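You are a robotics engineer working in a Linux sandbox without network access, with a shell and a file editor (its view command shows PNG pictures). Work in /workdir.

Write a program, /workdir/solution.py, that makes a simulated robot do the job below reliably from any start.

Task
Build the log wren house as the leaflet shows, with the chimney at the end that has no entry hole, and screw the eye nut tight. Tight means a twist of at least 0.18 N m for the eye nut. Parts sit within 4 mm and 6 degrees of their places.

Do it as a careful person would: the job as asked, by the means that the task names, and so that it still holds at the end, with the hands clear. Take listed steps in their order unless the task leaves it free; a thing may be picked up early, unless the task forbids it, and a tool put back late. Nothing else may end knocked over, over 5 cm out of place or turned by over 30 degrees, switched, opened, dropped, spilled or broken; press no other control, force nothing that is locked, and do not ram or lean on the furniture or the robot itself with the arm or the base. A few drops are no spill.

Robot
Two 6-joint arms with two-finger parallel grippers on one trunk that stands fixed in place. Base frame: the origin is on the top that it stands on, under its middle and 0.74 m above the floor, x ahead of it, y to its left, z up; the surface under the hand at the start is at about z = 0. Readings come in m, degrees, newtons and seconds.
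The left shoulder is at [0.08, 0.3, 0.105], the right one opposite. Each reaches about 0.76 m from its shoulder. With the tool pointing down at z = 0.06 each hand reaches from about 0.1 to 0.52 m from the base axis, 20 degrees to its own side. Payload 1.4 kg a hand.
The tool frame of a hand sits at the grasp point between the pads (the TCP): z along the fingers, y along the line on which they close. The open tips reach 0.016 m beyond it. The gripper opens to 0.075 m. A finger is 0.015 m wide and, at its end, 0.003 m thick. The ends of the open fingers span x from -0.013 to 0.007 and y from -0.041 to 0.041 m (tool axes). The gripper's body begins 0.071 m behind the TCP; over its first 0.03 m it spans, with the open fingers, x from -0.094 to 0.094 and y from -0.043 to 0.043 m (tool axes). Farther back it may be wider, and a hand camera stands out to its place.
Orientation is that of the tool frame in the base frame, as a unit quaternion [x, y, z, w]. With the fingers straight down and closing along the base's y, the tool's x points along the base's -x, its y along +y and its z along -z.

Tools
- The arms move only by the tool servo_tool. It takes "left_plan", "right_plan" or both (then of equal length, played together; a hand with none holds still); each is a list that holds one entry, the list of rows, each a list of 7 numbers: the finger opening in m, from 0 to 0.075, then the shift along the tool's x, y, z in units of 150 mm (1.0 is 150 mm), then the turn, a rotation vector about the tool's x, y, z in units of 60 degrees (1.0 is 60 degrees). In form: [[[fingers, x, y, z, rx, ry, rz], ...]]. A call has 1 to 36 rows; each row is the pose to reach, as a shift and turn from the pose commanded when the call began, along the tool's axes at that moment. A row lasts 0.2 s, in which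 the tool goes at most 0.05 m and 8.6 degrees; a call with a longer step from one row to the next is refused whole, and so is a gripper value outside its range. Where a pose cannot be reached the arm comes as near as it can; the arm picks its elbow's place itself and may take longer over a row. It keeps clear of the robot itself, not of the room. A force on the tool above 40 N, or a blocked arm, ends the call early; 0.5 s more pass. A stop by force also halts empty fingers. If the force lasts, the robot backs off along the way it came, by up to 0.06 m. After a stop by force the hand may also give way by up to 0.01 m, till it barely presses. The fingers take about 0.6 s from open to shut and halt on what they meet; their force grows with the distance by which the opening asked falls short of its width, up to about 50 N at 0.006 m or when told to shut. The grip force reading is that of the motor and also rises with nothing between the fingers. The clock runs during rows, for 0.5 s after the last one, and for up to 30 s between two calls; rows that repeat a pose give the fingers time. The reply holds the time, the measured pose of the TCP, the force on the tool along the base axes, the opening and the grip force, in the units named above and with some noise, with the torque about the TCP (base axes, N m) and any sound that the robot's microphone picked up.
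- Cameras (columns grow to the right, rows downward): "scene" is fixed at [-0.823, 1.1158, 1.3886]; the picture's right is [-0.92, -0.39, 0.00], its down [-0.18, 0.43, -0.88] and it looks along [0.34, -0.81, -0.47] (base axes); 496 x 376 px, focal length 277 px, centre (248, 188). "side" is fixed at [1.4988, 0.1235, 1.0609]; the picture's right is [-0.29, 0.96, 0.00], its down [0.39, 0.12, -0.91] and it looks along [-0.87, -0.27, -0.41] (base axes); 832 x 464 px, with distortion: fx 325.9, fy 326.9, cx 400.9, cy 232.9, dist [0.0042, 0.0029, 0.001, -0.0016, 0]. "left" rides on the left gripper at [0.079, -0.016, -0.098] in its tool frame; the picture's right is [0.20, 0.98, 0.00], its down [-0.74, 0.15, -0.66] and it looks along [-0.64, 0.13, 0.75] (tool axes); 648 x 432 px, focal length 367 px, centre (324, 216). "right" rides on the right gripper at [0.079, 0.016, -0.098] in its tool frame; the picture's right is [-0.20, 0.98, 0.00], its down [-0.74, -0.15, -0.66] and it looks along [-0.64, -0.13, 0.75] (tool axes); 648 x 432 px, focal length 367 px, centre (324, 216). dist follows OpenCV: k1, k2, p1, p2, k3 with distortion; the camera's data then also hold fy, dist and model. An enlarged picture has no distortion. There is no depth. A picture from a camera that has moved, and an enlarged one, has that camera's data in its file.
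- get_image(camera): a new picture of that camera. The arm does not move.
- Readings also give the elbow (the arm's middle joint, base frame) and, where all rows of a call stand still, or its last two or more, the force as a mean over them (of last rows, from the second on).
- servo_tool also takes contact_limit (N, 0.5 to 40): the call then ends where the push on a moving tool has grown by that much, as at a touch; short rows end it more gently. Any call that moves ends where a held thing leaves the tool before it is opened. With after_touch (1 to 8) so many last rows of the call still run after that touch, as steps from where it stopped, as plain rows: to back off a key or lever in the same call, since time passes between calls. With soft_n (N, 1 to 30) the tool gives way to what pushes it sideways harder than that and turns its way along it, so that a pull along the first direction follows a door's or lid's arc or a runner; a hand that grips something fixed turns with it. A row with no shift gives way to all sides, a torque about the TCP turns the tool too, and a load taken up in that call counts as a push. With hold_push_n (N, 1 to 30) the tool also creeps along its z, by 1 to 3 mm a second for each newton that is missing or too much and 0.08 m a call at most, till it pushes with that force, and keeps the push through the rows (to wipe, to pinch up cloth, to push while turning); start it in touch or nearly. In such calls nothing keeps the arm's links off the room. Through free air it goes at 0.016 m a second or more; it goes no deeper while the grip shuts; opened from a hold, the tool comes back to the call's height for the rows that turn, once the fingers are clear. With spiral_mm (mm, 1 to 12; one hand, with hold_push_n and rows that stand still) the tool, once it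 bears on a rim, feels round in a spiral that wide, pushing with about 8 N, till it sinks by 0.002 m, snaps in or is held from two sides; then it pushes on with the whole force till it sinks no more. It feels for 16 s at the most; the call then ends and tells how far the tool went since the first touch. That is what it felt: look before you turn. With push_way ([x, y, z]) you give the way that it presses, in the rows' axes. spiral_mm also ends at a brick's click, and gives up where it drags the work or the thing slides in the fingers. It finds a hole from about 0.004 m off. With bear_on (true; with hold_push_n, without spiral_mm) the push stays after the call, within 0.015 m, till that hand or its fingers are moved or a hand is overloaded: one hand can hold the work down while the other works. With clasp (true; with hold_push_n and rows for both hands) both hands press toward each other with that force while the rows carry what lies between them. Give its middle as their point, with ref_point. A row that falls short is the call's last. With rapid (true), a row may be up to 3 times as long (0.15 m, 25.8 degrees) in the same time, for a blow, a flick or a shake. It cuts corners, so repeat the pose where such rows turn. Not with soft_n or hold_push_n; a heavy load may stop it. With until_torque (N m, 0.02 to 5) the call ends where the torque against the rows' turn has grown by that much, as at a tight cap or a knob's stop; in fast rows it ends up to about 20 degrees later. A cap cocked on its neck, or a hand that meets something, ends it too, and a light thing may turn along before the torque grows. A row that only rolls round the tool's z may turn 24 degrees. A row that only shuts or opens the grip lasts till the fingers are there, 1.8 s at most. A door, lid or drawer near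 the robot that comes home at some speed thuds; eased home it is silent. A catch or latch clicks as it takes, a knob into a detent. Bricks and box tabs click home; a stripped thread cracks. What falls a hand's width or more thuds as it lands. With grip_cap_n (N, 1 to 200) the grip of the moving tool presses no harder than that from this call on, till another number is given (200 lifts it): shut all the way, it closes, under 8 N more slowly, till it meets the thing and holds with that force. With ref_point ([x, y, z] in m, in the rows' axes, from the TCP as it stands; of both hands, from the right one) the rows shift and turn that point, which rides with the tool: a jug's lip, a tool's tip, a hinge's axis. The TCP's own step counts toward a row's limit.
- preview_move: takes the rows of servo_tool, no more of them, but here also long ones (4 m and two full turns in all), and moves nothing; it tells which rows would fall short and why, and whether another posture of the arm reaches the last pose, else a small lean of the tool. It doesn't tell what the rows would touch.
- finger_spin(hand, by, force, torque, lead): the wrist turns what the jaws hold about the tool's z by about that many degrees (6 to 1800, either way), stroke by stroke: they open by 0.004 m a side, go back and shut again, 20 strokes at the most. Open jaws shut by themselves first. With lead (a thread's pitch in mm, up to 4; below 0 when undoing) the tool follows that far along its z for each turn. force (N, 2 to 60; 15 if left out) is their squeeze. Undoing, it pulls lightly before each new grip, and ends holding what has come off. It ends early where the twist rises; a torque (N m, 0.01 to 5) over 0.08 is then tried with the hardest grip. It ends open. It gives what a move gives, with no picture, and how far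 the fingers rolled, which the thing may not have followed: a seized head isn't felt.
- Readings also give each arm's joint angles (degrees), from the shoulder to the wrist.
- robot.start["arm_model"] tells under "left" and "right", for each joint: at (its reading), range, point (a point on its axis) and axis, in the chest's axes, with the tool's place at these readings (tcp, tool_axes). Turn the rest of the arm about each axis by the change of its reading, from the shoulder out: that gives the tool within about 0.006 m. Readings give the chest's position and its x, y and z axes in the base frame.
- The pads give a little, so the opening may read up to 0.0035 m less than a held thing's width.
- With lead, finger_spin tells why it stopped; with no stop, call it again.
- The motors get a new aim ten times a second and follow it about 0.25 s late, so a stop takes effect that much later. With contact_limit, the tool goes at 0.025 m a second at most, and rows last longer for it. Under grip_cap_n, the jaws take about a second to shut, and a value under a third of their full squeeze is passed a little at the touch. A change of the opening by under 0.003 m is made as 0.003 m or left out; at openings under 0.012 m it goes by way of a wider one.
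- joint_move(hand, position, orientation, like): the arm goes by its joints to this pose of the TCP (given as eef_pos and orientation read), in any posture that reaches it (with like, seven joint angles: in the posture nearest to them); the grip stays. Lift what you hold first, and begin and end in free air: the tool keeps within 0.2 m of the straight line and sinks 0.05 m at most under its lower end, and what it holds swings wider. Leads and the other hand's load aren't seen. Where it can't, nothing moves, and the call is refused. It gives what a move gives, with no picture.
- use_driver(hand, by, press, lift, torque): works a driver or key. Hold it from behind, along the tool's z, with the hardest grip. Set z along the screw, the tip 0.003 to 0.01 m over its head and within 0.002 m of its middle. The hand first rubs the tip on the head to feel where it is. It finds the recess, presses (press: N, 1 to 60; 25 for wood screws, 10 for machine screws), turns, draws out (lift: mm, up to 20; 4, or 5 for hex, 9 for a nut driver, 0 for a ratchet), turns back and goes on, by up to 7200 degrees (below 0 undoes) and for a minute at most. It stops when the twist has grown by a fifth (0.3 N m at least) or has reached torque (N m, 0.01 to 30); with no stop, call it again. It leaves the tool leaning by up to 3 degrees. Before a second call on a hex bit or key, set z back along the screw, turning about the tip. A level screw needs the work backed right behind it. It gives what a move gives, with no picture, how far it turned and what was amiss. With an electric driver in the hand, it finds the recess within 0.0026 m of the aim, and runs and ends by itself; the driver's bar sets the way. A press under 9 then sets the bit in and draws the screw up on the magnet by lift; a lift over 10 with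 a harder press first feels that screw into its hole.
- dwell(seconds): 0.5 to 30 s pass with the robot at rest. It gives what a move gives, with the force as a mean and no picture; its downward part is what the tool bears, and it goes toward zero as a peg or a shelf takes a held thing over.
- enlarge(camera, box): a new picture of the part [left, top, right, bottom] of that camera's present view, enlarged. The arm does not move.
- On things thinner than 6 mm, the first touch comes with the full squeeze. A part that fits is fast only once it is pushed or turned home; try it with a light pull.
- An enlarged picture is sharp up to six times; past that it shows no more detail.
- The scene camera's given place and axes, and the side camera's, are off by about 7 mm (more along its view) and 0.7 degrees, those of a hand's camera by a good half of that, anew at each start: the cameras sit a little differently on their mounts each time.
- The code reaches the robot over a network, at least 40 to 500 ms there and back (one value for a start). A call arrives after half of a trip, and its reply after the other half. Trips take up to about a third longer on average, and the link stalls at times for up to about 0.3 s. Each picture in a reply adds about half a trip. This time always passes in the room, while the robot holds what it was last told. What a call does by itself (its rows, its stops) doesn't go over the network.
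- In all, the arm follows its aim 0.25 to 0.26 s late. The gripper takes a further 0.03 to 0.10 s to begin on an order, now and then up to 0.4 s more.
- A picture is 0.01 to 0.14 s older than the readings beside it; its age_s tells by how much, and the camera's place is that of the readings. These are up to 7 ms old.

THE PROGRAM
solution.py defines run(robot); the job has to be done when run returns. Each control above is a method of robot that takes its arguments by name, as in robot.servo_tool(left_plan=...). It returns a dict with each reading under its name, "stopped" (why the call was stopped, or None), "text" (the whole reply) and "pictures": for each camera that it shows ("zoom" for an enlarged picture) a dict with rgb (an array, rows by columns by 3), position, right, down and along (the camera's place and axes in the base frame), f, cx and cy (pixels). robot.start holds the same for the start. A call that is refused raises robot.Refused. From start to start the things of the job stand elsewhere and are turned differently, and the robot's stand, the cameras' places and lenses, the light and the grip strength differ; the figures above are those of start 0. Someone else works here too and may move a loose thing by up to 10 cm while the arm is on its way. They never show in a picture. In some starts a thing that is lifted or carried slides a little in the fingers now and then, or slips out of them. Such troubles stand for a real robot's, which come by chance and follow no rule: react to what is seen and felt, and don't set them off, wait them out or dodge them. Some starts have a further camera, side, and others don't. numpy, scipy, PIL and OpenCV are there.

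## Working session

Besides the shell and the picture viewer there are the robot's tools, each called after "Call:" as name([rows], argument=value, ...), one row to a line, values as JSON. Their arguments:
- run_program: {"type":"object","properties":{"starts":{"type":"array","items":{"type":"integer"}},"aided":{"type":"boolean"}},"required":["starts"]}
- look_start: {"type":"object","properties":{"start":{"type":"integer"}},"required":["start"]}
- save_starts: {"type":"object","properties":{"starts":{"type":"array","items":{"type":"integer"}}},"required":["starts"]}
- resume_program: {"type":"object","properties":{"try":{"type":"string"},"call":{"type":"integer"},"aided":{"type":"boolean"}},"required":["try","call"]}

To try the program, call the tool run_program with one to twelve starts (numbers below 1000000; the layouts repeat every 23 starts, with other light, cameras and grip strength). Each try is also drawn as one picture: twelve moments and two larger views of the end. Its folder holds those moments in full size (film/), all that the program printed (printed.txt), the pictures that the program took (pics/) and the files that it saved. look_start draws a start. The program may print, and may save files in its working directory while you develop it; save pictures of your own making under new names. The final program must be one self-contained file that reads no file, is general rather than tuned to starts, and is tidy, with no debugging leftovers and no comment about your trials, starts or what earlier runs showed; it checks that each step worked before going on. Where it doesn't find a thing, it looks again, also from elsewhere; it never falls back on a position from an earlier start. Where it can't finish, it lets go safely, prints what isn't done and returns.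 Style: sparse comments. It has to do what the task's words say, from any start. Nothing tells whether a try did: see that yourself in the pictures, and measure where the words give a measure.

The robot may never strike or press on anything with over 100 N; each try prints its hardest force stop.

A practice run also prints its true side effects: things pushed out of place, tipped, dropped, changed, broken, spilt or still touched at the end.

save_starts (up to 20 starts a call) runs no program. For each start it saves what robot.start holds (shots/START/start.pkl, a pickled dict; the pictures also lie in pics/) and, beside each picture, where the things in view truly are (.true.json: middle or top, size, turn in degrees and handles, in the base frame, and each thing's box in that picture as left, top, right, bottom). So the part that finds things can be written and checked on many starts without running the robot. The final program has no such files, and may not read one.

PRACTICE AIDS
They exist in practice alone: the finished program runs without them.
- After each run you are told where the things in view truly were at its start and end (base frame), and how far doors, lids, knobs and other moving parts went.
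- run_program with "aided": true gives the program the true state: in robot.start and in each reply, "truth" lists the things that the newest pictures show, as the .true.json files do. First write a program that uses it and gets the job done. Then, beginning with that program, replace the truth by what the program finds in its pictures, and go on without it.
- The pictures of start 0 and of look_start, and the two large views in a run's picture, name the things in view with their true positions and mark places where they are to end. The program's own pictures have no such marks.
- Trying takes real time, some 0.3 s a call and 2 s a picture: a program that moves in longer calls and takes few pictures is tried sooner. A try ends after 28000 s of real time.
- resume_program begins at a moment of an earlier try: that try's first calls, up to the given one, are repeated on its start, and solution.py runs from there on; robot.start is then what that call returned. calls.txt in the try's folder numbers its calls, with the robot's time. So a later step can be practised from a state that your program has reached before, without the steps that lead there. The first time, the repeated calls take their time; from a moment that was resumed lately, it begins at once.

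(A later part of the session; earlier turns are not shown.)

```bash
cd /workdir; cat > solution.py <<'EOF'
import pickle
def run(robot):
    print(robot.start.keys())
    print(robot.start.get("truth"))
    boxes=[(170,20,315,130),(174,35,244,88),(236,35,306,88),(174,62,244,115),(236,62,306,115),(176,85,246,138),(210,85,290,145),(205,130,290,220),(190,215,260,255),(295,100,365,150),(335,185,405,255)]
    for b in boxes:
        r=robot.enlarge(camera="scene",box=list(b))
        p=r["pictures"]
        print(b,{k:(v['rgb'].shape,v['f'],v['cx'],v['cy']) for k,v in p.items()}, r['clock'] if 'clock' in r else None)
    print(r)
EOF
```

```text
(no output)
```

Call:
run_program(starts=[1], aided=true)

```text
start 1: the program ran to its end; ended at 4 s after 11 calls; force stops 0; side effects: none; picture: runs/003_start1/film.png
truly, at the start (base frame, m): notched log middle [0.155, 0.242, 0.011], turned -105.0 degrees; notched log middle [0.271, 0.212, 0.011], turned -100.0 degrees; notched log middle [0.322, 0.227, 0.011], turned -90.0 degrees; notched log middle [0.376, 0.213, 0.011], turned -86.0 degrees; notched log middle [0.149, -0.119, 0.011], turned 66.0 degrees; notched log middle [0.43, 0.221, 0.011], turned -91.0 degrees; notched log middle [0.485, 0.241, 0.011], turned -101.0 degrees; notched log middle [0.267, -0.157, 0.011], turned -107.0 degrees; notched log middle [0.479, -0.209, 0.011], turned -82.0 degrees; notched log middle [0.329, -0.159, 0.011], turned -91.0 degrees; notched log middle [0.377, -0.158, 0.011], turned -84.0 degrees; notched log middle [0.429, -0.195, 0.011], turned -89.0 degrees; entry gable middle [0.568, 0.364, 0.035], turned -78.0 degrees; plain gable middle [0.472, 0.022, 0.035], turned -76.0 degrees; roof board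 middle [0.299, 0.388, 0.011], turned -95.0 degrees; roof board middle [0.224, -0.323, 0.011], turned 87.0 degrees
truly, at the end (base frame, m): notched log middle [0.155, 0.242, 0.011], turned -105.0 degrees; notched log middle [0.271, 0.212, 0.011], turned -100.0 degrees; notched log middle [0.322, 0.227, 0.011], turned -90.0 degrees; notched log middle [0.376, 0.213, 0.011], turned -86.0 degrees; notched log middle [0.149, -0.119, 0.011], turned 66.0 degrees; notched log middle [0.43, 0.221, 0.011], turned -91.0 degrees; notched log middle [0.485, 0.241, 0.011], turned -101.0 degrees; notched log middle [0.267, -0.157, 0.011], turned -107.0 degrees; notched log middle [0.479, -0.209, 0.011], turned -82.0 degrees; notched log middle [0.329, -0.159, 0.011], turned -91.0 degrees; notched log middle [0.377, -0.158, 0.011], turned -84.0 degrees; notched log middle [0.429, -0.195, 0.011], turned -89.0 degrees; entry gable middle [0.568, 0.364, 0.035], turned -78.0 degrees; plain gable middle [0.472, 0.022, 0.035], turned -76.0 degrees; roof board middle [0.299, 0.388, 0.011], turned -95.0 degrees; roof board middle [0.224, -0.323, 0.011], turned 87.0 degrees
0.022], 'yaw': -107.0, 'tilt': 0, 'foot_top_z': [0.0, 0.022]}, {'name': 'notched log', 'centre': [0.479, -0.209, 0.011], 'size': [0.16, 0.021, 0.022], 'yaw': -82.0, 'tilt': 0, 'foot_top_z': [0.0, 0.022]}, {'name': 'notched log', 'centre': [0.329, -0.159, 0.011], 'size': [0.16, 0.021, 0.022], 'yaw': -91.0, 'tilt': 0, 'foot_top_z': [0.0, 0.022]}, {'name': 'notched log', 'centre': [0.377, -0.158, 0.011], 'size': [0.16, 0.021, 0.022], 'yaw': -84.0, 'tilt': 0, 'foot_top_z': [0.0, 0.022]}, {'name': 'notched log', 'centre': [0.429, -0.195, 0.011], 'size': [0.16, 0.021, 0.022], 'yaw': -89.0, 'tilt': 0, 'foot_top_z': [0.0,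 0.022]}, {'name': 'entry gable', 'centre': [0.568, 0.364, 0.035], 'size': [0.16, 0.021, 0.069], 'yaw': -78.0, 'tilt': 0, 'foot_top_z': [0.0, 0.069]}, {'name': 'plain gable', 'centre': [0.472, 0.022, 0.035], 'size': [0.16, 0.021, 0.069], 'yaw': -76.0, 'tilt': 0, 'foot_top_z': [0.0, 0.069]}, {'name': 'roof board', 'centre': [0.299, 0.388, 0.011], 'size': [0.105, 0.18, 0.021], 'yaw': -95.0, 'tilt': 0, 'foot_top_z': [0.0, 0.021]}, {'name': 'roof board', 'centre': [0.224, -0.323, 0.011], 'size': [0.105, 0.18, 0.021], 'yaw': 87.0, 'tilt': 0, 'foot_top_z': [0.0, 0.021]}], 'pictures': {'zoom': {'position': array([-0.0846,  0.0025,  0.6264]), 'right': array([ 0.0329, -0.9995,  0.    ]), 'down': array([-0.8298, -0.0273, -0.5574]), 'along': array([ 0.5571,  0.0183, -0.8303]), 'f': 1342.6, 'cx': -407.3, 'cy': 16.1, 'age_s': 0.064, 'rgb': array([[[141,  88,  50],
        [144,  89,  51],
        [147,  91,  53],
        ...,
        [148, 141, 128],
        [146, 139, 126],
        [143, 136, 122]],

       [[143,  89,  51],
        [145,  90,  52],
        [147,  91,  53],
        ...,
        [148, 140, 127],
        [146, 139, 126],
        [145, 138, 124]],

       [[142,  87,  51],
        [143,  88,  50],
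        [146,  90,  51],
        ...,
        [146, 140, 126],
        [145, 140, 125],
        [144, 139, 124]],

       ...,

       [[123,  75,  46],
        [121,  75,  45],
        [121,  76,  48],
        ...,
        [173, 160, 141],
        [173, 160, 142],
        [173, 160, 140]],

       [[124,  75,  46],
        [125,  78,  48],
        [122,  75,  45],
        ...,
        [172, 158, 139],
        [171, 159, 141],
        [171, 158, 139]],

       [[126,  78,  49],
        [129,  81,  52],
        [128,  80,  52],
        ...,
        [174, 160, 141],
        [171, 158, 140],
        [170, 158, 139]]], shape=(376, 496, 3), dtype=uint8)}}}
```

```bash
cd /workdir; ls runs/003_start1 runs/003_start1/pics; head -c 1500 runs/003_start1/printed.txt; grep -a "^(" runs/003_start1/printed.txt; cat runs/003_start1/calls.txt; python3 -c "
from PIL import Image
import glob
fs=sorted(glob.glob('runs/003_start1/pics/*zoom*.png'))
print(fs)
W=Image.new('RGB',(496*4,376*3))
for k,f in enumerate(fs[:11]): W.paste(Image.open(f),((k%4)*496,(k//4)*376))
W.save('v/a.png')
"
```

```text
runs/003_start1:
calls.txt
film
film.png
pics
printed.txt
solution.py

runs/003_start1/pics:
000_left.json
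000_left.png
000_right.json
000_right.png
000_scene.json
000_scene.png
000_side.json
000_side.png
001_zoom.json
001_zoom.png
002_zoom.json
002_zoom.png
003_zoom.json
003_zoom.png
004_zoom.json
004_zoom.png
005_zoom.json
005_zoom.png
006_zoom.json
006_zoom.png
007_zoom.json
007_zoom.png
008_zoom.json
008_zoom.png
009_zoom.json
009_zoom.png
010_zoom.json
010_zoom.png
011_zoom.json
011_zoom.png
dict_keys(['stopped', 'text', 'clock', 'left_eef_pos', 'left_orientation', 'left_ft_force', 'left_ft_torque', 'left_grip_width', 'left_grip_force', 'left_joint angles', 'left_elbow', 'right_eef_pos', 'right_orientation', 'right_ft_force', 'right_ft_torque', 'right_grip_width', 'right_grip_force', 'right_joint angles', 'right_elbow', 'chest position', 'chest axes', 'head pan, tilt', 'truth', 'pictures', 'arm_model'])
[{'name': 'notched log', 'centre': [0.155, 0.242, 0.011], 'size': [0.16, 0.021, 0.022], 'yaw': -105.0, 'tilt': 0, 'foot_top_z': [0.0, 0.022]}, {'name': 'notched log', 'centre': [0.271, 0.212, 0.011], 'size': [0.16, 0.021, 0.022], 'yaw': -100.0, 'tilt': 0, 'foot_top_z': [0.0, 0.022]}, {'name': 'notched log', 'centre': [0.322, 0.227, 0.011], 'size': [0.16, 0.021, 0.022], 'yaw': -90.0, 'tilt': 0, 'foot_top_z': [0.0, 0.022]}, {'name': 'notched log', 'centre': [0.376, 0.213, 0.011], 'size': [0.16, 0.021, 0.022], 'yaw': -86.0, 'tilt': 0, 'foot_top_z': [0.0, 0.022]}, {'name': 'notched log', 'centre': [0.149, -0.119, 0.011], 'size': [0.16, 0.021, 0.022], 'yaw': 66.0, 'tilt': 0, 'foot_top_z': [0.0, 0.022]}, {'name': 'notched log', 'centre': [0.43, 0.221, 0.011], 'size': [0.16, 0.021, 0.022], 'yaw': -91.0, 'tilt': 0, 'foot_top_z': [0.0, 0.022]}, {'name': 'notched log', 'centre': [0.485, 0.241, 0.011], 'size': [0.16, 0.021, 0.022], 'yaw': -101.0, 'tilt': 0, 'foot_top_z': [0.0, 0.022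]}, {'name': 'notched log', 'centre': [0.267, -0.157, 0.011], 'size': [0.16, 0.021, 0.022], 'y(170, 20, 315, 130) {'zoom': ((376, 496, 3), 854.4, 266.8, 574.3)} None
(174, 35, 244, 88) {'zoom': ((376, 496, 3), 1771.0, 524.3, 1084.3)} None
(236, 35, 306, 88) {'zoom': ((376, 496, 3), 1771.0, 85.0, 1084.3)} None
(174, 62, 244, 115) {'zoom': ((376, 496, 3), 1771.0, 524.3, 893.0)} None
(236, 62, 306, 115) {'zoom': ((376, 496, 3), 1771.0, 85.0, 893.0)} None
(176, 85, 246, 138) {'zoom': ((376, 496, 3), 1771.0, 510.2, 730.1)} None
(210, 85, 290, 145) {'zoom': ((376, 496, 3), 1549.7, 235.6, 640.6)} None
(205, 130, 290, 220) {'zoom': ((376, 496, 3), 1044.2, 250.1, 242.3)} None
(190, 215, 260, 255) {'zoom': ((376, 496, 3), 1771.0, 411.0, -145.0)} None
(295, 100, 365, 150) {'zoom': ((376, 496, 3), 1771.0, -333.0, 634.4)} None
(335, 185, 405, 255) {'zoom': ((376, 496, 3), 1342.6, -407.3, 16.1)} None
1 0.1 s enlarge
2 0.5 s enlarge
3 0.9 s enlarge
4 1.2 s enlarge
5 1.6 s enlarge
6 2.0 s enlarge
7 2.3 s enlarge
8 2.6 s enlarge
9 3.0 s enlarge
10 3.4 s enlarge
11 3.7 s enlarge
['runs/003_start1/pics/001_zoom.png', 'runs/003_start1/pics/002_zoom.png', 'runs/003_start1/pics/003_zoom.png', 'runs/003_start1/pics/004_zoom.png', 'runs/003_start1/pics/005_zoom.png', 'runs/003_start1/pics/006_zoom.png', 'runs/003_start1/pics/007_zoom.png', 'runs/003_start1/pics/008_zoom.png', 'runs/003_start1/pics/009_zoom.png', 'runs/003_start1/pics/010_zoom.png', 'runs/003_start1/pics/011_zoom.png']
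```

View /workdir/v/a.png

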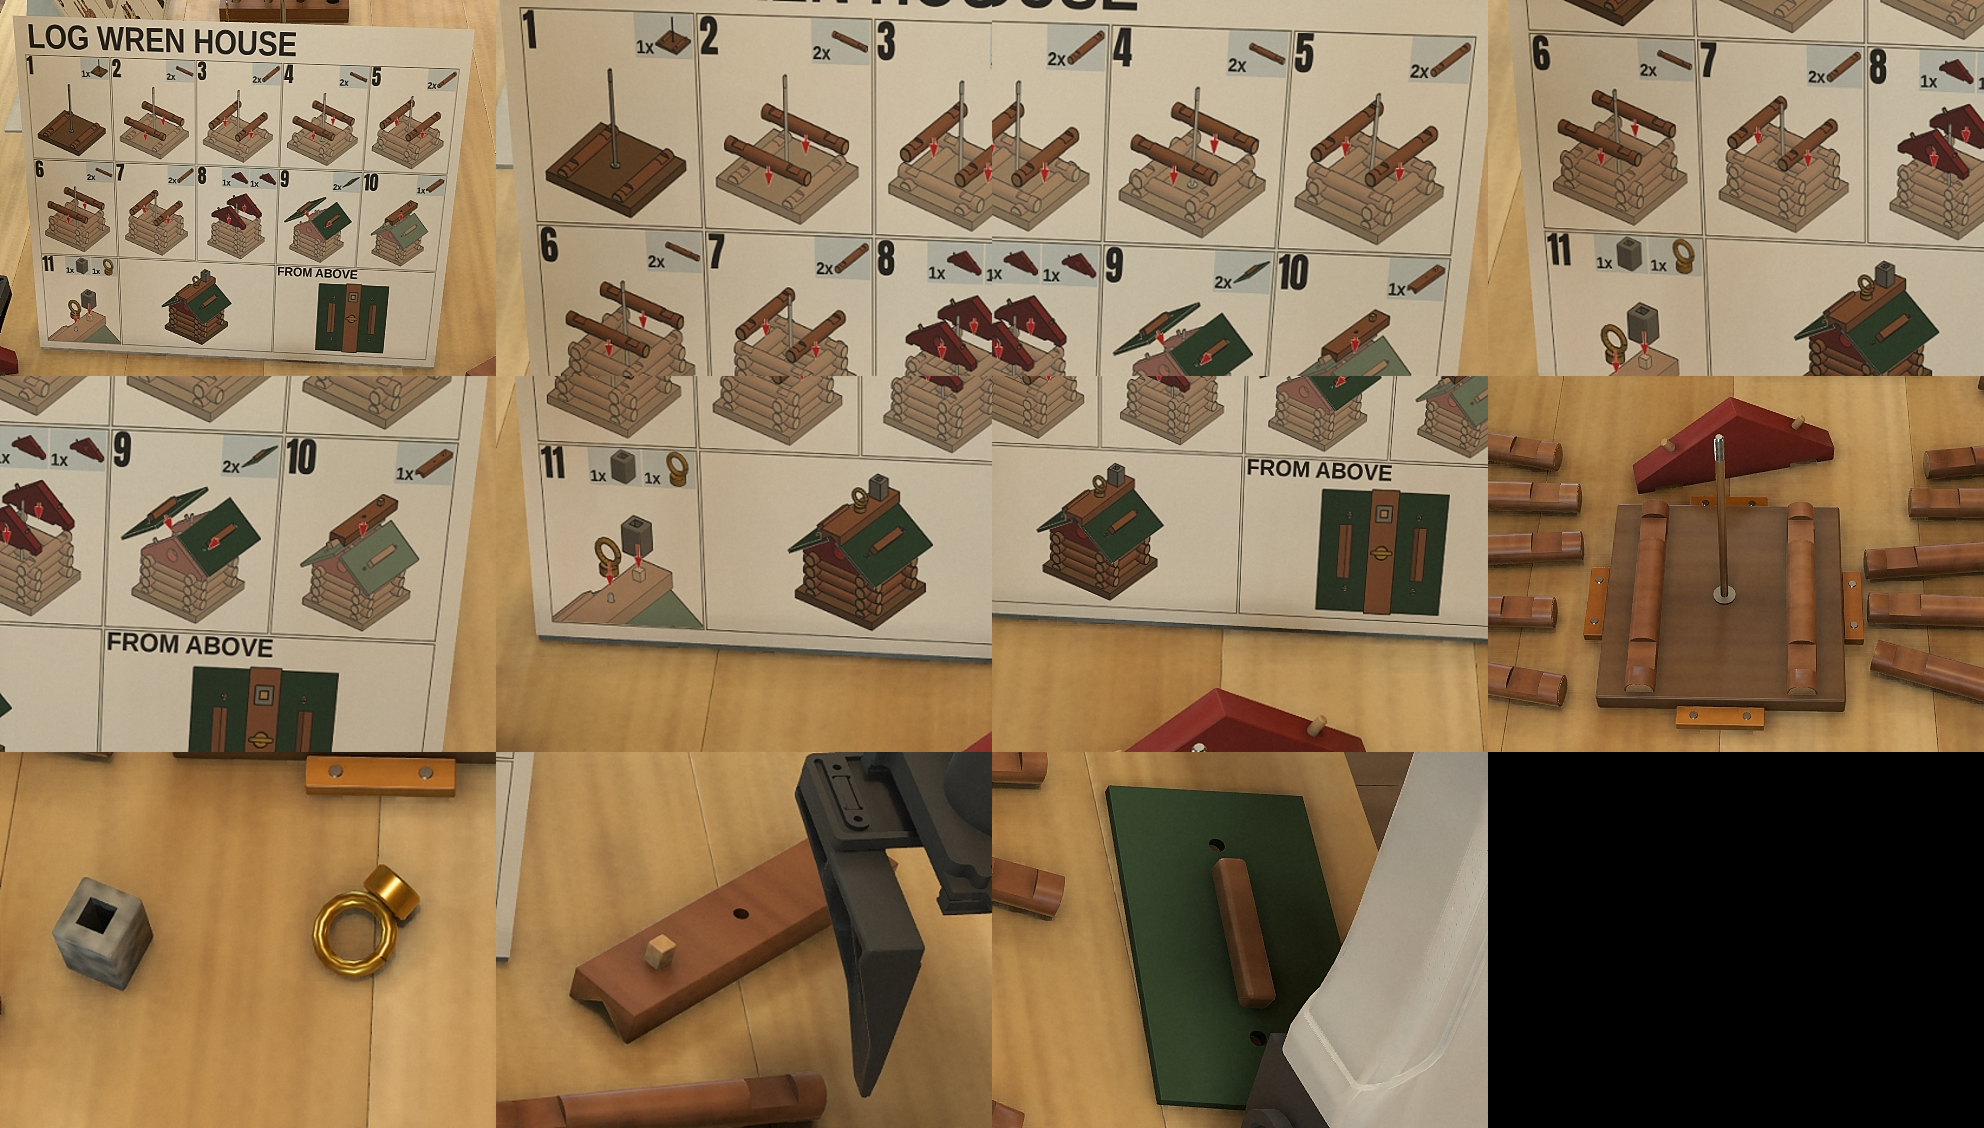

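View /workdir/runs/003_start1/film.png

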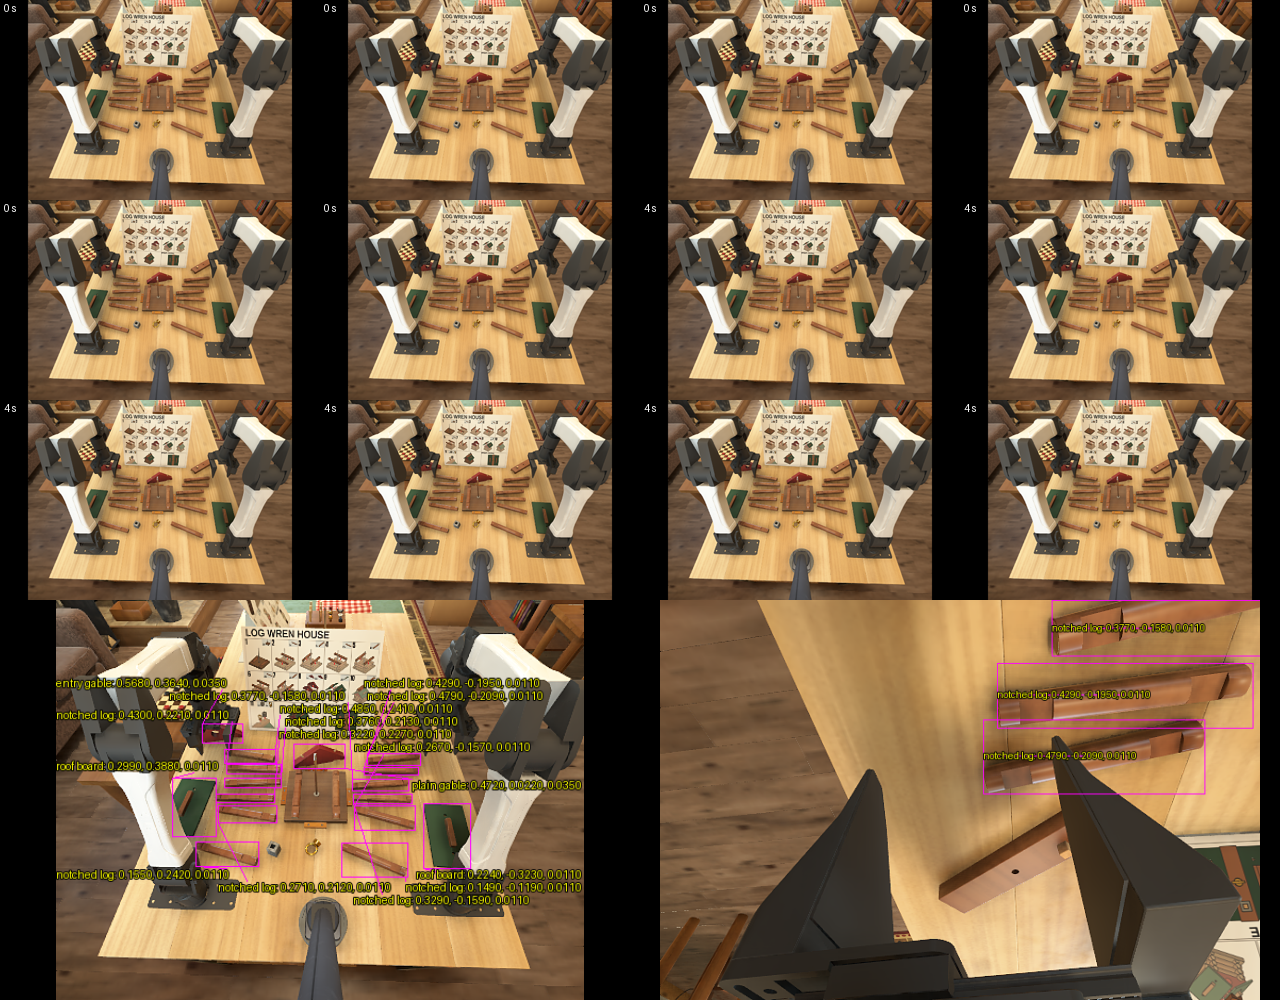

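```bash
cd /workdir; mkdir -p dev; cat > dev/kin0.py <<'EOF'
import pickle,numpy as np
from scipy.spatial.transform import Rotation as Ro
for i in (0,1,2):
    s=pickle.load(open(f'shots/{i}/start.pkl','rb'))
    for side in('left','right'):
        m=s['arm_model'][side]
        P=np.array(m['point']);A=np.array(m['axis']);q=np.radians(m['at'])
        T=np.eye(4);T[:3,:3]=np.array(m['tool_axes']).T;T[:3,3]=m['tcp']
        ref=np.radians([0,0,0,90,0,90,0])
        P=P.copy();A=A.copy()
        for j in range(7):
            if j==2: continue
            R=Ro.from_rotvec(A[j]/np.linalg.norm(A[j])*(ref[j]-q[j])).as_matrix()
            for k in range(j+1,7):
                P[k]=R@(P[k]-P[j])+P[j];A[k]=R@A[k]
            T[:3,3]=R@(T[:3,3]-P[j])+P[j];T[:3,:3]=R@T[:3,:3]
        print(i,side);print(np.round(np.c_[P,A],4));print(np.round(T,4))
EOF
python3 dev/kin0.py
```

```text
0 left
[[ 6.000e-02  3.000e-01 -4.090e-02  0.000e+00  0.000e+00 -1.000e+00]
 [ 8.000e-02  3.000e-01  0.000e+00 -0.000e+00  1.000e+00  0.000e+00]
 [ 8.000e-02  3.000e-01  0.000e+00  0.000e+00  0.000e+00  0.000e+00]
 [ 8.000e-02  3.000e-01  2.640e-01 -0.000e+00  1.000e+00  0.000e+00]
 [ 3.250e-01  2.999e-01  3.240e-01 -0.000e+00  1.000e+00 -0.000e+00]
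 [ 3.990e-01  3.000e-01  3.635e-01  0.000e+00  0.000e+00  1.000e+00]
 [ 4.343e-01  3.000e-01  3.240e-01 -1.000e+00 -1.000e-04 -0.000e+00]]
[[-1.000e-04 -1.000e-04  1.000e+00  5.653e-01]
 [ 1.000e-04  1.000e+00  1.000e-04  3.000e-01]
 [-1.000e+00  1.000e-04  0.000e+00  2.799e-01]
 [ 0.000e+00  0.000e+00  0.000e+00  1.000e+00]]
0 right
[[ 6.000e-02 -3.000e-01 -4.090e-02  0.000e+00  0.000e+00  1.000e+00]
 [ 8.000e-02 -3.000e-01  0.000e+00  1.000e-04  1.000e+00  0.000e+00]
 [ 8.000e-02 -3.000e-01  0.000e+00  0.000e+00  0.000e+00  0.000e+00]
 [ 8.000e-02 -3.000e-01  2.640e-01  1.000e-04  1.000e+00  0.000e+00]
 [ 3.249e-01 -3.000e-01  3.240e-01  1.000e-04  1.000e+00  0.000e+00]
 [ 3.989e-01 -3.000e-01  3.636e-01  2.000e-04 -0.000e+00 -1.000e+00]
 [ 4.341e-01 -3.000e-01  3.240e-01  1.000e+00 -1.000e-04  1.000e-04]]
[[ 2.000e-04  1.000e-04  1.000e+00  5.652e-01]
 [-1.000e-04  1.000e+00 -1.000e-04 -3.000e-01]
 [-1.000e+00 -1.000e-04  1.000e-04  2.801e-01]
 [ 0.000e+00  0.000e+00  0.000e+00  1.000e+00]]
1 left
[[ 6.000e-02  3.000e-01 -4.090e-02  0.000e+00  0.000e+00 -1.000e+00]
 [ 8.000e-02  3.000e-01  0.000e+00 -1.000e-04  1.000e+00  0.000e+00]
 [ 8.000e-02  3.000e-01  0.000e+00  0.000e+00  0.000e+00  0.000e+00]
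 [ 7.990e-02  3.000e-01  2.641e-01 -1.000e-04  1.000e+00  0.000e+00]
 [ 3.250e-01  3.000e-01  3.240e-01 -1.000e-04  1.000e+00  0.000e+00]
 [ 3.989e-01  3.000e-01  3.635e-01  1.000e-04  0.000e+00  1.000e+00]
 [ 4.343e-01  3.000e-01  3.239e-01 -1.000e+00 -0.000e+00  1.000e-04]]
[[-1.000e-04 -1.000e-04  1.000e+00  5.652e-01]
 [ 0.000e+00  1.000e+00  0.000e+00  3.000e-01]
 [-1.000e+00  1.000e-04 -1.000e-04  2.800e-01]
 [ 0.000e+00  0.000e+00  0.000e+00  1.000e+00]]
1 right
[[ 0.06   -0.3    -0.0409  0.      0.      1.    ]
 [ 0.08   -0.3     0.     -0.      1.      0.    ]
 [ 0.08   -0.3     0.      0.      0.      0.    ]
 [ 0.08   -0.3     0.2641 -0.      1.      0.    ]
 [ 0.325  -0.3     0.324  -0.      1.      0.    ]
 [ 0.399  -0.2999  0.3636  0.      0.     -1.    ]
 [ 0.4343 -0.3     0.324   1.     -0.      0.    ]]
[[ 0.     -0.      1.      0.5652]
 [ 0.      1.     -0.     -0.3   ]
 [-1.     -0.      0.      0.28  ]
 [ 0.      0.      0.      1.    ]]
2 left
[[ 6.000e-02  3.000e-01 -4.090e-02  0.000e+00  0.000e+00 -1.000e+00]
 [ 8.000e-02  3.000e-01  0.000e+00 -0.000e+00  1.000e+00  0.000e+00]
 [ 8.000e-02  3.000e-01  0.000e+00  0.000e+00  0.000e+00  0.000e+00]
 [ 7.990e-02  3.000e-01  2.641e-01 -0.000e+00  1.000e+00  0.000e+00]
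 [ 3.250e-01  3.000e-01  3.240e-01 -0.000e+00  1.000e+00  0.000e+00]
 [ 3.991e-01  3.000e-01  3.635e-01  0.000e+00  0.000e+00  1.000e+00]
 [ 4.343e-01  3.000e-01  3.240e-01 -1.000e+00 -0.000e+00  1.000e-04]]
[[-0.0000e+00  0.0000e+00  1.0000e+00  5.6540e-01]
 [-1.0000e-04  1.0000e+00  0.0000e+00  3.0000e-01]
 [-1.0001e+00 -1.0000e-04 -1.0000e-04  2.8000e-01]
 [ 0.0000e+00  0.0000e+00  0.0000e+00  1.0000e+00]]
2 right
[[ 6.000e-02 -3.000e-01 -4.090e-02  0.000e+00  0.000e+00  1.000e+00]
 [ 8.000e-02 -3.000e-01  0.000e+00 -1.000e-04  1.000e+00  0.000e+00]
 [ 8.000e-02 -3.000e-01  0.000e+00  0.000e+00  0.000e+00  0.000e+00]
 [ 8.000e-02 -3.000e-01  2.641e-01 -1.000e-04  1.000e+00  0.000e+00]
 [ 3.250e-01 -3.000e-01  3.240e-01 -1.000e-04  1.000e+00  0.000e+00]
 [ 3.990e-01 -3.000e-01  3.635e-01  0.000e+00  0.000e+00 -1.000e+00]
 [ 4.343e-01 -3.000e-01  3.241e-01  1.000e+00  1.000e-04  1.000e-04]]
[[ 1.000e-04 -2.000e-04  1.000e+00  5.652e-01]
 [-0.000e+00  1.000e+00  1.000e-04 -2.999e-01]
 [-1.000e+00 -0.000e+00  1.000e-04  2.800e-01]
 [ 0.000e+00  0.000e+00  0.000e+00  1.000e+00]]
```

```bash
cd /workdir; cat > dev/kin.py <<'EOF'
import numpy as np
from scipy.spatial.transform import Rotation as Ro
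LO=np.radians([-148,-88,2,-88,2,-118]);HI=np.radians([173,118,175,88,178,118])
REF=np.radians([0,0,90,0,90,0])
def rot(a,t):
    return Ro.from_rotvec(np.asarray(a,float)*t).as_matrix()
def chain(s):
    y=0.3*s
    P=np.array([[.06,y,.064],[.08,y,.105],[.08,y,.369],[.325,y,.429],[.399,y,.4685],[.4343,y,.429]])
    A=np.array([[0,0,-s],[0,1,0],[0,1,0],[0,1,0],[0,0,s],[-s,0,0]],float)
    T=np.eye(4);T[:3,:3]=[[0,0,1],[0,1,0],[-1,0,0]];T[:3,3]=[.5652,y,.385]
    return P,A,T
def fk(s,q,full=False):
    P,A,T=chain(s);M=np.eye(4);ps=[];ax=[]
    for j in range(6):
        ps.append(M[:3,:3]@P[j]+M[:3,3]);ax.append(M[:3,:3]@A[j])
        E=np.eye(4);E[:3,:3]=rot(A[j],q[j]-REF[j]);E[:3,3]=P[j]-E[:3,:3]@P[j];M=M@E
    T=M@T
    return (T,np.array(ps),np.array(ax)) if full else T
def ik(s,Tg,q0=None,wr=0.1):
    if q0 is None:
        q0=np.radians([0,25,73,70,90,0]);q0[0]=-s*np.arctan2(Tg[1,3]-.3*s,Tg[0,3]-.06)
    q=q0.copy()
    for it in range(100):
        T,p,a=fk(s,q,True)
        e=np.r_[Tg[:3,3]-T[:3,3],wr*Ro.from_matrix(Tg[:3,:3]@T[:3,:3].T).as_rotvec()]
        J=np.r_[np.cross(a,T[:3,3]-p).T,wr*a.T]
        free=np.ones(6,bool)
        for _ in range(3):
            Jf=J*free
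            d=np.linalg.solve(Jf.T@Jf+1e-5*np.eye(6),Jf.T@e)
            b=((q<=LO+1e-9)&(d<0))|((q>=HI-1e-9)&(d>0))
            if not b.any():break
            free&=~b
        d*=min(1,0.3/max(1e-9,abs(d).max()))
        q=np.clip(q+d,LO,HI)
        if abs(d).max()<1e-5:break
    return q,np.linalg.norm(e[:3]),np.degrees(np.linalg.norm(e[3:])/wr)
def pose(p,yaw,lean=0,leandir=0):
    T=np.eye(4);R=rot([0,0,1],np.radians(yaw))@np.diag([-1,1,-1.])
    d=np.radians(leandir)
    R=rot([np.sin(d),-np.cos(d),0],np.radians(lean))@R
    T[:3,:3]=R;T[:3,3]=p;return T
if __name__=='__main__':
    print(fk(1,np.radians([0.23,24.84,72.93,81.81,89.56,0.6])).round(4))
    for xy in ([.3,0],[.33,0],[.36,0],[.3,.055],[.36,.0]):
      print(xy)
      for z in (.03,.1,.13,.15,.17,.19,.21,.23):
        out=[]
        for yaw in (-150,-135,-90,-45,0,45,60):
            az=np.degrees(np.arctan2(xy[1]-.3,xy[0]-.06))
            for lean in range(0,60,2):
                q,ep,er=ik(1,pose(xy+[z],yaw,lean,az))
                if ep<1e-4 and er<.1:break
            out.append(f'{yaw}:{lean:2d}({np.degrees(q[3]):.0f},{np.degrees(q[2]):.0f})')
        print('  ',z,*out)
EOF
python3 dev/kin.py
```

```text
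[[-1.     -0.0064  0.0073  0.3995]
 [-0.0065  0.9999 -0.0077  0.2969]
 [-0.0072 -0.0078 -0.9999  0.1304]
 [ 0.      0.      0.      1.    ]]
[0.3, 0]
   0.03 -150: 0(60,94) -135: 0(61,90) -90: 0(65,80) -45: 0(66,77) 0: 0(64,82) 45: 0(60,93) 60: 0(59,97)
   0.1 -150: 0(75,81) -135: 0(76,77) -90: 0(80,66) -45: 0(81,62) 0: 0(79,69) 45: 0(75,80) 60: 0(74,84)
   0.13 -150: 0(82,74) -135: 0(83,69) -90: 0(88,57) -45: 2(86,57) 0: 0(86,60) 45: 0(82,73) 60: 0(81,77)
   0.15 -150: 0(87,68) -135: 2(85,67) -90: 4(86,58) -45: 6(85,57) 0: 4(85,61) 45: 0(87,67) 60: 0(86,72)
   0.17 -150: 4(86,68) -135: 4(87,64) -90: 8(86,58) -45: 8(87,54) 0: 6(88,58) 45: 4(86,68) 60: 2(88,69)
   0.19 -150: 6(88,65) -135: 8(86,64) -90:10(88,54) -45:12(87,53) 0:10(87,57) 45: 8(85,68) 60: 6(87,69)
   0.21 -150:10(87,65) -135:12(86,63) -90:14(87,53) -45:16(86,53) 0:14(86,57) 45:10(87,64) 60:10(86,68)
   0.23 -150:14(86,64) -135:14(88,59) -90:18(87,52) -45:20(85,52) 0:18(85,56) 45:14(87,63) 60:14(85,68)
[0.33, 0]
   0.03 -150: 0(62,88) -135: 0(63,84) -90: 0(67,73) -45: 0(69,69) 0: 0(67,74) 45: 0(63,86) 60: 0(61,90)
   0.1 -150: 0(77,75) -135: 0(78,71) -90: 0(83,58) -45: 0(86,52) 0: 0(83,59) 45: 0(78,72) 60: 0(76,77)
   0.13 -150: 0(84,67) -135: 0(86,63) -90: 2(88,52) -45: 4(87,50) 0: 2(87,54) 45: 0(85,65) 60: 0(83,69)
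   0.15 -150: 2(86,65) -135: 2(88,60) -90: 6(86,53) -45: 8(85,52) 0: 6(86,55) 45: 2(87,62) 60: 2(85,67)
   0.17 -150: 4(88,62) -135: 6(86,61) -90:10(85,54) -45:10(88,48) 0: 8(88,51) 45: 6(85,63) 60: 4(87,64)
   0.19 -150: 8(87,62) -135:10(85,61) -90:12(88,50) -45:14(87,48) 0:12(87,51) 45: 8(88,59) 60: 8(86,64)
   0.21 -150:12(85,62) -135:12(87,57) -90:16(87,49) -45:18(86,48) 0:16(86,51) 45:12(87,59) 60:10(88,61)
   0.23 -150:14(88,58) -135:16(86,57) -90:20(86,49) -45:22(85,47) 0:20(85,51) 45:16(85,59) 60:14(87,60)
[0.36, 0]
   0.03 -150: 0(64,82) -135: 0(66,77) -90: 0(71,64) -45: 0(74,58) 0: 0(71,64) 45: 0(66,77) 60: 0(64,82)
   0.1 -150: 0(79,68) -135: 0(81,63) -90: 0(88,46) -45: 2(88,43) 0: 0(88,46) 45: 0(81,63) 60: 0(79,68)
   0.13 -150: 0(87,59) -135: 2(85,58) -90: 6(85,50) -45: 8(84,47) 0: 6(85,50) 45: 2(85,58) 60: 0(87,59)
   0.15 -150: 4(85,61) -135: 4(87,55) -90: 8(87,47) -45:10(86,44) 0: 8(87,47) 45: 4(87,55) 60: 4(85,61)
   0.17 -150: 6(87,58) -135: 8(85,57) -90:12(85,48) -45:14(84,46) 0:12(85,48) 45: 8(85,57) 60: 6(87,58)
   0.19 -150:10(85,59) -135:10(88,53) -90:14(88,44) -45:16(87,40) 0:14(88,44) 45:10(88,53) 60:10(85,59)
   0.21 -150:12(88,55) -135:14(86,53) -90:18(86,44) -45:20(86,41) 0:18(86,44) 45:14(86,53) 60:12(88,55)
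   0.23 -150:16(86,55) -135:18(85,54) -90:22(85,44) -45:24(84,41) 0:22(85,44) 45:18(85,54) 60:16(86,55)
[0.3, 0.055]
   0.03 -150: 0(56,107) -135: 0(57,104) -90: 0(59,95) -45: 0(61,91) 0: 0(59,95) 45: 0(57,104) 60: 0(56,107)
   0.1 -150: 0(71,95) -135: 0(72,91) -90: 0(75,82) -45: 0(76,79) 0: 0(74,83) 45: 0(72,92) 60: 0(71,95)
   0.13 -150: 0(78,88) -135: 0(79,85) -90: 0(81,75) -45: 0(83,71) 0: 0(81,75) 45: 0(79,85) 60: 0(78,88)
   0.15 -150: 0(83,83) -135: 0(84,80) -90: 0(86,70) -45: 0(88,65) 0: 0(86,70) 45: 0(84,80) 60: 0(83,83)
   0.17 -150: 0(88,78) -135: 2(86,77) -90: 4(86,69) -45: 4(87,65) 0: 4(86,69) 45: 2(86,77) 60: 0(88,78)
   0.19 -150: 4(87,77) -135: 6(86,76) -90: 8(86,68) -45: 8(87,64) 0: 8(86,68) 45: 4(88,74) 60: 4(87,77)
   0.21 -150: 8(87,76) -135: 8(88,72) -90:12(86,67) -45:12(87,62) 0:12(86,67) 45: 8(88,72) 60: 8(87,76)
   0.23 -150:12(87,74) -135:12(88,71) -90:16(86,65) -45:16(87,60) 0:16(85,66) 45:12(88,71) 60:12(87,75)
[0.36, 0.0]
   0.03 -150: 0(64,82) -135: 0(66,77) -90: 0(71,64) -45: 0(74,58) 0: 0(71,64) 45: 0(66,77) 60: 0(64,82)
   0.1 -150: 0(79,68) -135: 0(81,63) -90: 0(88,46) -45: 2(88,43) 0: 0(88,46) 45: 0(81,63) 60: 0(79,68)
   0.13 -150: 0(87,59) -135: 2(85,58) -90: 6(85,50) -45: 8(84,47) 0: 6(85,50) 45: 2(85,58) 60: 0(87,59)
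   0.15 -150: 4(85,61) -135: 4(87,55) -90: 8(87,47) -45:10(86,44) 0: 8(87,47) 45: 4(87,55) 60: 4(85,61)
   0.17 -150: 6(87,58) -135: 8(85,57) -90:12(85,48) -45:14(84,46) 0:12(85,48) 45: 8(85,57) 60: 6(87,58)
   0.19 -150:10(85,59) -135:10(88,53) -90:14(88,44) -45:16(87,40) 0:14(88,44) 45:10(88,53) 60:10(85,59)
   0.21 -150:12(88,55) -135:14(86,53) -90:18(86,44) -45:20(86,41) 0:18(86,44) 45:14(86,53) 60:12(88,55)
   0.23 -150:16(86,55) -135:18(85,54) -90:22(85,44) -45:24(84,41) 0:22(85,44) 45:18(85,54) 60:16(86,55)
```

```bash
cd /workdir; cat > solution.py <<'EOF'
import time,os,sys
import numpy as np
def show(tag,r,t0):
    print('==',tag,round(time.time()-t0,2),list(r.get('pictures',{}).keys()));print(r['text'])
def run(robot):
    print(os.getcwd(),os.listdir('.'),os.path.exists('/workdir/dev/kin.py'),os.cpu_count())
    t=time.time();r=robot.servo_tool(left_plan=[[[.075,0,0,0,0,0,0]]]);show('still',r,t)
    t=time.time();r=robot.servo_tool(left_plan=[[[.075,0,0,-.1,0,0,0]]],right_plan=[[[.05,0,0,-.1,0,0,0]]]);show('up',r,t)
    print({k:v for k,v in r.items() if k not in('pictures','text')})
    t=time.time();r=robot.preview_move(left_plan=[[[.075,0,0,-.6,0,0,0]]]);show('prev',r,t)
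    t=time.time();r=robot.servo_tool(left_plan=[[[.075,0,0,-.2,0,0,0],[.075,0,0,-.4,0,0,0],[.075,0,0,-.6,0,0,0]]]);show('up',r,t)
    t=time.time();r=robot.joint_move(hand='left',position=[.35,.2,.13],orientation=[0,1,0,0]);show('jm',r,t)
    t=time.time();r=robot.dwell(seconds=1);show('dwell',r,t)
    t=time.time();r=robot.dwell(seconds=5);show('dwell',r,t)
    t=time.time();r=robot.get_image(camera='left');show('img',r,t)
    t=time.time();r=robot.enlarge(camera='left',box=[162,108,486,324]);show('enl',r,t)
    t=time.time();r=robot.enlarge(camera='left',box=[0,0,648,432]);show('enl',r,t)
    t=time.time();r=robot.servo_tool(left_plan=[[[.0,0,0,0,0,0,0]]]);show('shut',r,t)
    t=time.time();r=robot.servo_tool(left_plan=[[[.03,0,0,0.05*k,0,0,0] for k in range(1,7)]],contact_limit=5);show('cl',r,t)
    t=time.time();a=np.random.rand(1000,1000);b=a@a;print('mm',time.time()-t)
    open('hello.txt','w').write('x')
EOF
```

```text
(no output)
```

Call:
run_program(starts=[1])

```text
start 1: the program ran to its end; ended at 17 s after 12 calls; force stops 0; side effects: none; picture: runs/004_start1/film.png
truly, at the start (base frame, m): notched log middle [0.155, 0.242, 0.011], turned -105.0 degrees; notched log middle [0.271, 0.212, 0.011], turned -100.0 degrees; notched log middle [0.322, 0.227, 0.011], turned -90.0 degrees; notched log middle [0.376, 0.213, 0.011], turned -86.0 degrees; notched log middle [0.149, -0.119, 0.011], turned 66.0 degrees; notched log middle [0.43, 0.221, 0.011], turned -91.0 degrees; notched log middle [0.485, 0.241, 0.011], turned -101.0 degrees; notched log middle [0.267, -0.157, 0.011], turned -107.0 degrees; notched log middle [0.479, -0.209, 0.011], turned -82.0 degrees; notched log middle [0.329, -0.159, 0.011], turned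 -91.0 degrees; notched log middle [0.377, -0.158, 0.011], turned -84.0 degrees; notched log middle [0.429, -0.195, 0.011], turned -89.0 degrees; entry gable middle [0.568, 0.364, 0.035], turned -78.0 degrees; plain gable middle [0.472, 0.022, 0.035], turned -76.0 degrees; roof board middle [0.299, 0.388, 0.011], turned -95.0 degrees; roof board middle [0.224, -0.323, 0.011], turned 87.0 degrees
truly, at the end (base frame, m): notched log middle [0.155, 0.242, 0.011], turned -105.0 degrees; notched log middle [0.271, 0.212, 0.011], turned -100.0 degrees; notched log middle [0.322, 0.227, 0.011], turned -90.0 degrees; notched log middle [0.376, 0.213, 0.011], turned -86.0 degrees; notched log middle [0.149, -0.119, 0.011], turned 66.0 degrees; notched log middle [0.43, 0.221, 0.011], turned -91.0 degrees; notched log middle [0.485, 0.241, 0.011], turned -101.0 degrees; notched log middle [0.267, -0.157, 0.011], turned -107.0 degrees; notched log middle [0.479, -0.209, 0.011], turned -82.0 degrees; notched log middle [0.329, -0.159, 0.011], turned -91.0 degrees; notched log middle [0.377, -0.158, 0.011], turned -84.0 degrees; notched log middle [0.429, -0.195, 0.011], turned -89.0 degrees; entry gable middle [0.568, 0.364, 0.035], turned -78.0 degrees; plain gable middle [0.472, 0.022, 0.035], turned -76.0 degrees; roof board middle [0.299, 0.388, 0.011], turned -95.0 degrees; roof board middle [0.224, -0.323, 0.011], turned 87.0 degrees
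.075
left_grip_force: 0.0
left_joint angles: [16.7, 16.9, 0.0, 84.1, 79.4, 89.6, 16.3]
left_elbow: [0.1529, 0.272, 0.3579]
right_eef_pos: [0.3996, -0.2974, 0.1452]
right_orientation: [0.005, 1.0, 0.004, 0.006]
right_ft_force: [-2.0, 0.3, -1.0]
right_mean force: [-2.45, 0.29, -0.97]
right_ft_torque: [0.03, -0.04, -0.01]
right_grip_width: 0.0501
right_grip_force: 0.0
right_joint angles: [0.1, 25.1, 0.0, 69.0, 85.2, 89.5, 0.7]
right_elbow: [0.1919, -0.2999, 0.3439]
chest position: [-0.0, -0.0001, 0.105]
chest axes: [[1.0, 0.0, 0.0], [0.0, 1.0, 0.0], [0.0, 0.0, 1.0]]
head pan, tilt: [1.9, 56.1]
== img 0.64 ['left']
taken
== enl 0.56 ['zoom']
2.00 times; it has an f, cx and cy of its own
== enl 0.51 ['zoom']
1.00 times; it has an f, cx and cy of its own
== shut 0.82 []
clock: 14.2
left_eef_pos: [0.3484, 0.1991, 0.1298]
left_orientation: [0.003, 1.0, -0.001, -0.003]
left_ft_force: [-0.8, 1.1, -0.8]
left_mean force: [0.6, -0.18, -0.59]
left_ft_torque: [-0.03, 0.01, -0.06]
left_grip_width: 0.0
left_grip_force: 40.9
left_joint angles: [16.8, 16.9, 0.0, 84.0, 79.4, 89.8, 16.4]
left_elbow: [0.1529, 0.272, 0.3579]
right_eef_pos: [0.3996, -0.2974, 0.1452]
right_orientation: [0.005, 1.0, 0.004, 0.006]
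right_ft_force: [-1.3, 0.5, -0.7]
right_mean force: [-1.63, 0.09, -0.65]
right_ft_torque: [-0.01, -0.04, -0.03]
right_grip_width: 0.0501
right_grip_force: 0.0
right_joint angles: [0.1, 25.1, 0.0, 69.0, 85.2, 89.5, 0.7]
right_elbow: [0.1919, -0.2999, 0.3439]
left joints allow a turn about the tool's z of: [140.0, -100.0]
chest position: [-0.0, -0.0001, 0.105]
chest axes: [[1.0, 0.0, 0.0], [0.0, 1.0, 0.0], [0.0, 0.0, 1.0]]
head pan, tilt: [1.9, 56.1]
== cl 1.43 []
clock: 16.7
left_eef_pos: [0.347, 0.2001, 0.086]
left_orientation: [0.002, 1.0, -0.002, -0.003]
left_ft_force: [0.9, 0.5, 1.5]
left_ft_torque: [-0.03, 0.06, 0.0]
left_grip_width: 0.03
left_grip_force: 0.1
left_joint angles: [16.7, 16.9, 0.0, 94.1, 69.3, 89.7, 16.4]
left_elbow: [0.1529, 0.272, 0.3579]
right_eef_pos: [0.3996, -0.2974, 0.1451]
right_orientation: [0.005, 1.0, 0.004, 0.006]
right_ft_force: [-1.2, -0.1, -0.3]
right_ft_torque: [0.01, -0.04, -0.02]
right_grip_width: 0.0501
right_grip_force: 0.1
right_joint angles: [0.1, 25.1, 0.0, 69.0, 85.2, 89.5, 0.7]
right_elbow: [0.1919, -0.2999, 0.3439]
left joints allow a turn about the tool's z of: [140.0, -100.0]
chest position: [-0.0, -0.0001, 0.105]
chest axes: [[1.0, 0.0, 0.0], [0.0, 1.0, 0.0], [0.0, 0.0, 1.0]]
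head pan, tilt: [1.9, 56.1]
mm 0.05801653861999512
```

```bash
cd /workdir; grep -av "^right_\|^chest\|^head\|elbow" runs/004_start1/printed.txt | head -120; ls runs/004_start1 runs/004_start1/pics; cat runs/004_start1/calls.txt
```

```text
/workdir/runs/004_start1 ['.link', 'solution.py', 'printed.txt', 'pics'] True 2
== still 0.55 []
clock: 0.8
left_eef_pos: [0.3998, 0.2962, 0.1184]
left_orientation: [-0.004, 1.0, -0.005, 0.004]
left_ft_force: [0.0, 0.2, 0.5]
left_mean force: [-0.34, 0.0, 0.08]
left_ft_torque: [-0.01, 0.0, 0.03]
left_grip_width: 0.075
left_grip_force: 0.0
left_joint angles: [0.3, 24.6, 0.0, 76.0, 78.9, 89.4, 0.8]
left joints allow a turn about the tool's z of: [120.0, -120.0]
== up 0.65 []
clock: 1.9
left_eef_pos: [0.4031, 0.2964, 0.1331]
left_orientation: [-0.005, 1.0, -0.005, 0.012]
left_ft_force: [-6.3, -1.0, -1.2]
left_ft_torque: [0.02, -0.05, 0.01]
left_grip_width: 0.075
left_grip_force: 0.0
left_joint angles: [0.2, 24.7, 0.0, 72.3, 81.6, 89.4, 0.8]
left joints allow a turn about the tool's z of: [120.0, -120.0]
right joints allow a turn about the tool's z of: [120.0, -120.0]
== prev 0.19 []
left hand would fall short: row 1 (row 1: joint 4 at its end (1 is at the shoulder); short by 0.069 m and 0.0 degrees; no clear posture reaches the last pose from here; it does with the tool turned by [0.0, -15.0, 0.0] degrees about the base axes)
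== up 0.56 []
clock: 3.0
left_eef_pos: [0.4028, 0.2968, 0.1554]
left_orientation: [-0.005, 1.0, -0.005, 0.014]
left_ft_force: [-6.4, -0.4, -2.3]
left_ft_torque: [0.0, -0.03, 0.02]
left_grip_width: 0.075
left_grip_force: 0.1
left_joint angles: [0.2, 25.5, 0.0, 66.0, 86.9, 89.4, 0.8]
left hand out of reach, approached as far as the arm can: row 1 (row 1: joint 4 at its end (1 is at the shoulder); short by 0.007 m and 0.0 degrees)
left joints allow a turn about the tool's z of: [120.0, -120.0]
== jm 0.68 []
clock: 4.2
left_eef_pos: [0.3454, 0.2014, 0.1307]
left_orientation: [0.012, 1.0, -0.002, -0.011]
left_ft_force: [4.0, -1.8, 1.2]
left_ft_torque: [-0.04, 0.06, -0.03]
left_grip_width: 0.075
left_grip_force: 0.1
left_joint angles: [16.6, 17.1, 0.0, 83.8, 80.3, 89.5, 15.1]
== dwell 0.93 []
clock: 5.9
left_eef_pos: [0.3485, 0.1991, 0.1299]
left_orientation: [0.003, 1.0, -0.003, -0.003]
left_ft_force: [4.6, -1.7, 0.9]
left_mean force: [4.44, -1.34, 1.66]
left_ft_torque: [-0.03, 0.07, -0.03]
left_grip_width: 0.075
left_grip_force: 0.0
left_joint angles: [16.7, 17.0, 0.0, 84.0, 79.4, 89.6, 16.3]
== dwell 3.17 []
clock: 11.7
left_eef_pos: [0.3484, 0.1993, 0.1299]
left_orientation: [0.003, 1.0, -0.002, -0.003]
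left_ft_force: [3.3, -1.3, 1.2]
left_mean force: [4.04, -1.29, 1.37]
left_ft_torque: [-0.02, 0.05, -0.04]
left_grip_width: 0.075
left_grip_force: 0.0
left_joint angles: [16.7, 16.9, 0.0, 84.1, 79.4, 89.6, 16.3]
== img 0.64 ['left']
taken
== enl 0.56 ['zoom']
2.00 times; it has an f, cx and cy of its own
== enl 0.51 ['zoom']
1.00 times; it has an f, cx and cy of its own
== shut 0.82 []
clock: 14.2
left_eef_pos: [0.3484, 0.1991, 0.1298]
left_orientation: [0.003, 1.0, -0.001, -0.003]
left_ft_force: [-0.8, 1.1, -0.8]
left_mean force: [0.6, -0.18, -0.59]
left_ft_torque: [-0.03, 0.01, -0.06]
left_grip_width: 0.0
left_grip_force: 40.9
left_joint angles: [16.8, 16.9, 0.0, 84.0, 79.4, 89.8, 16.4]
left joints allow a turn about the tool's z of: [140.0, -100.0]
== cl 1.43 []
clock: 16.7
left_eef_pos: [0.347, 0.2001, 0.086]
left_orientation: [0.002, 1.0, -0.002, -0.003]
left_ft_force: [0.9, 0.5, 1.5]
left_ft_torque: [-0.03, 0.06, 0.0]
left_grip_width: 0.03
left_grip_force: 0.1
left_joint angles: [16.7, 16.9, 0.0, 94.1, 69.3, 89.7, 16.4]
left joints allow a turn about the tool's z of: [140.0, -100.0]
mm 0.05801653861999512
runs/004_start1:
calls.txt
film
film.png
hello.txt
pics
printed.txt
solution.py

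runs/004_start1/pics:
000_left.json
000_left.png
000_right.json
000_right.png
000_scene.json
000_scene.png
000_side.json
000_side.png
010_left.json
010_left.png
011_zoom.json
011_zoom.png
012_zoom.json
012_zoom.png
1 0.8 s servo_tool
2 1.9 s servo_tool
3 2.1 s preview_move
4 3.0 s servo_tool
5 4.2 s joint_move
6 5.9 s dwell
7 11.7 s dwell
8 12.0 s get_image
9 12.3 s enlarge
10 12.7 s enlarge
11 14.2 s servo_tool
12 16.7 s servo_tool
```

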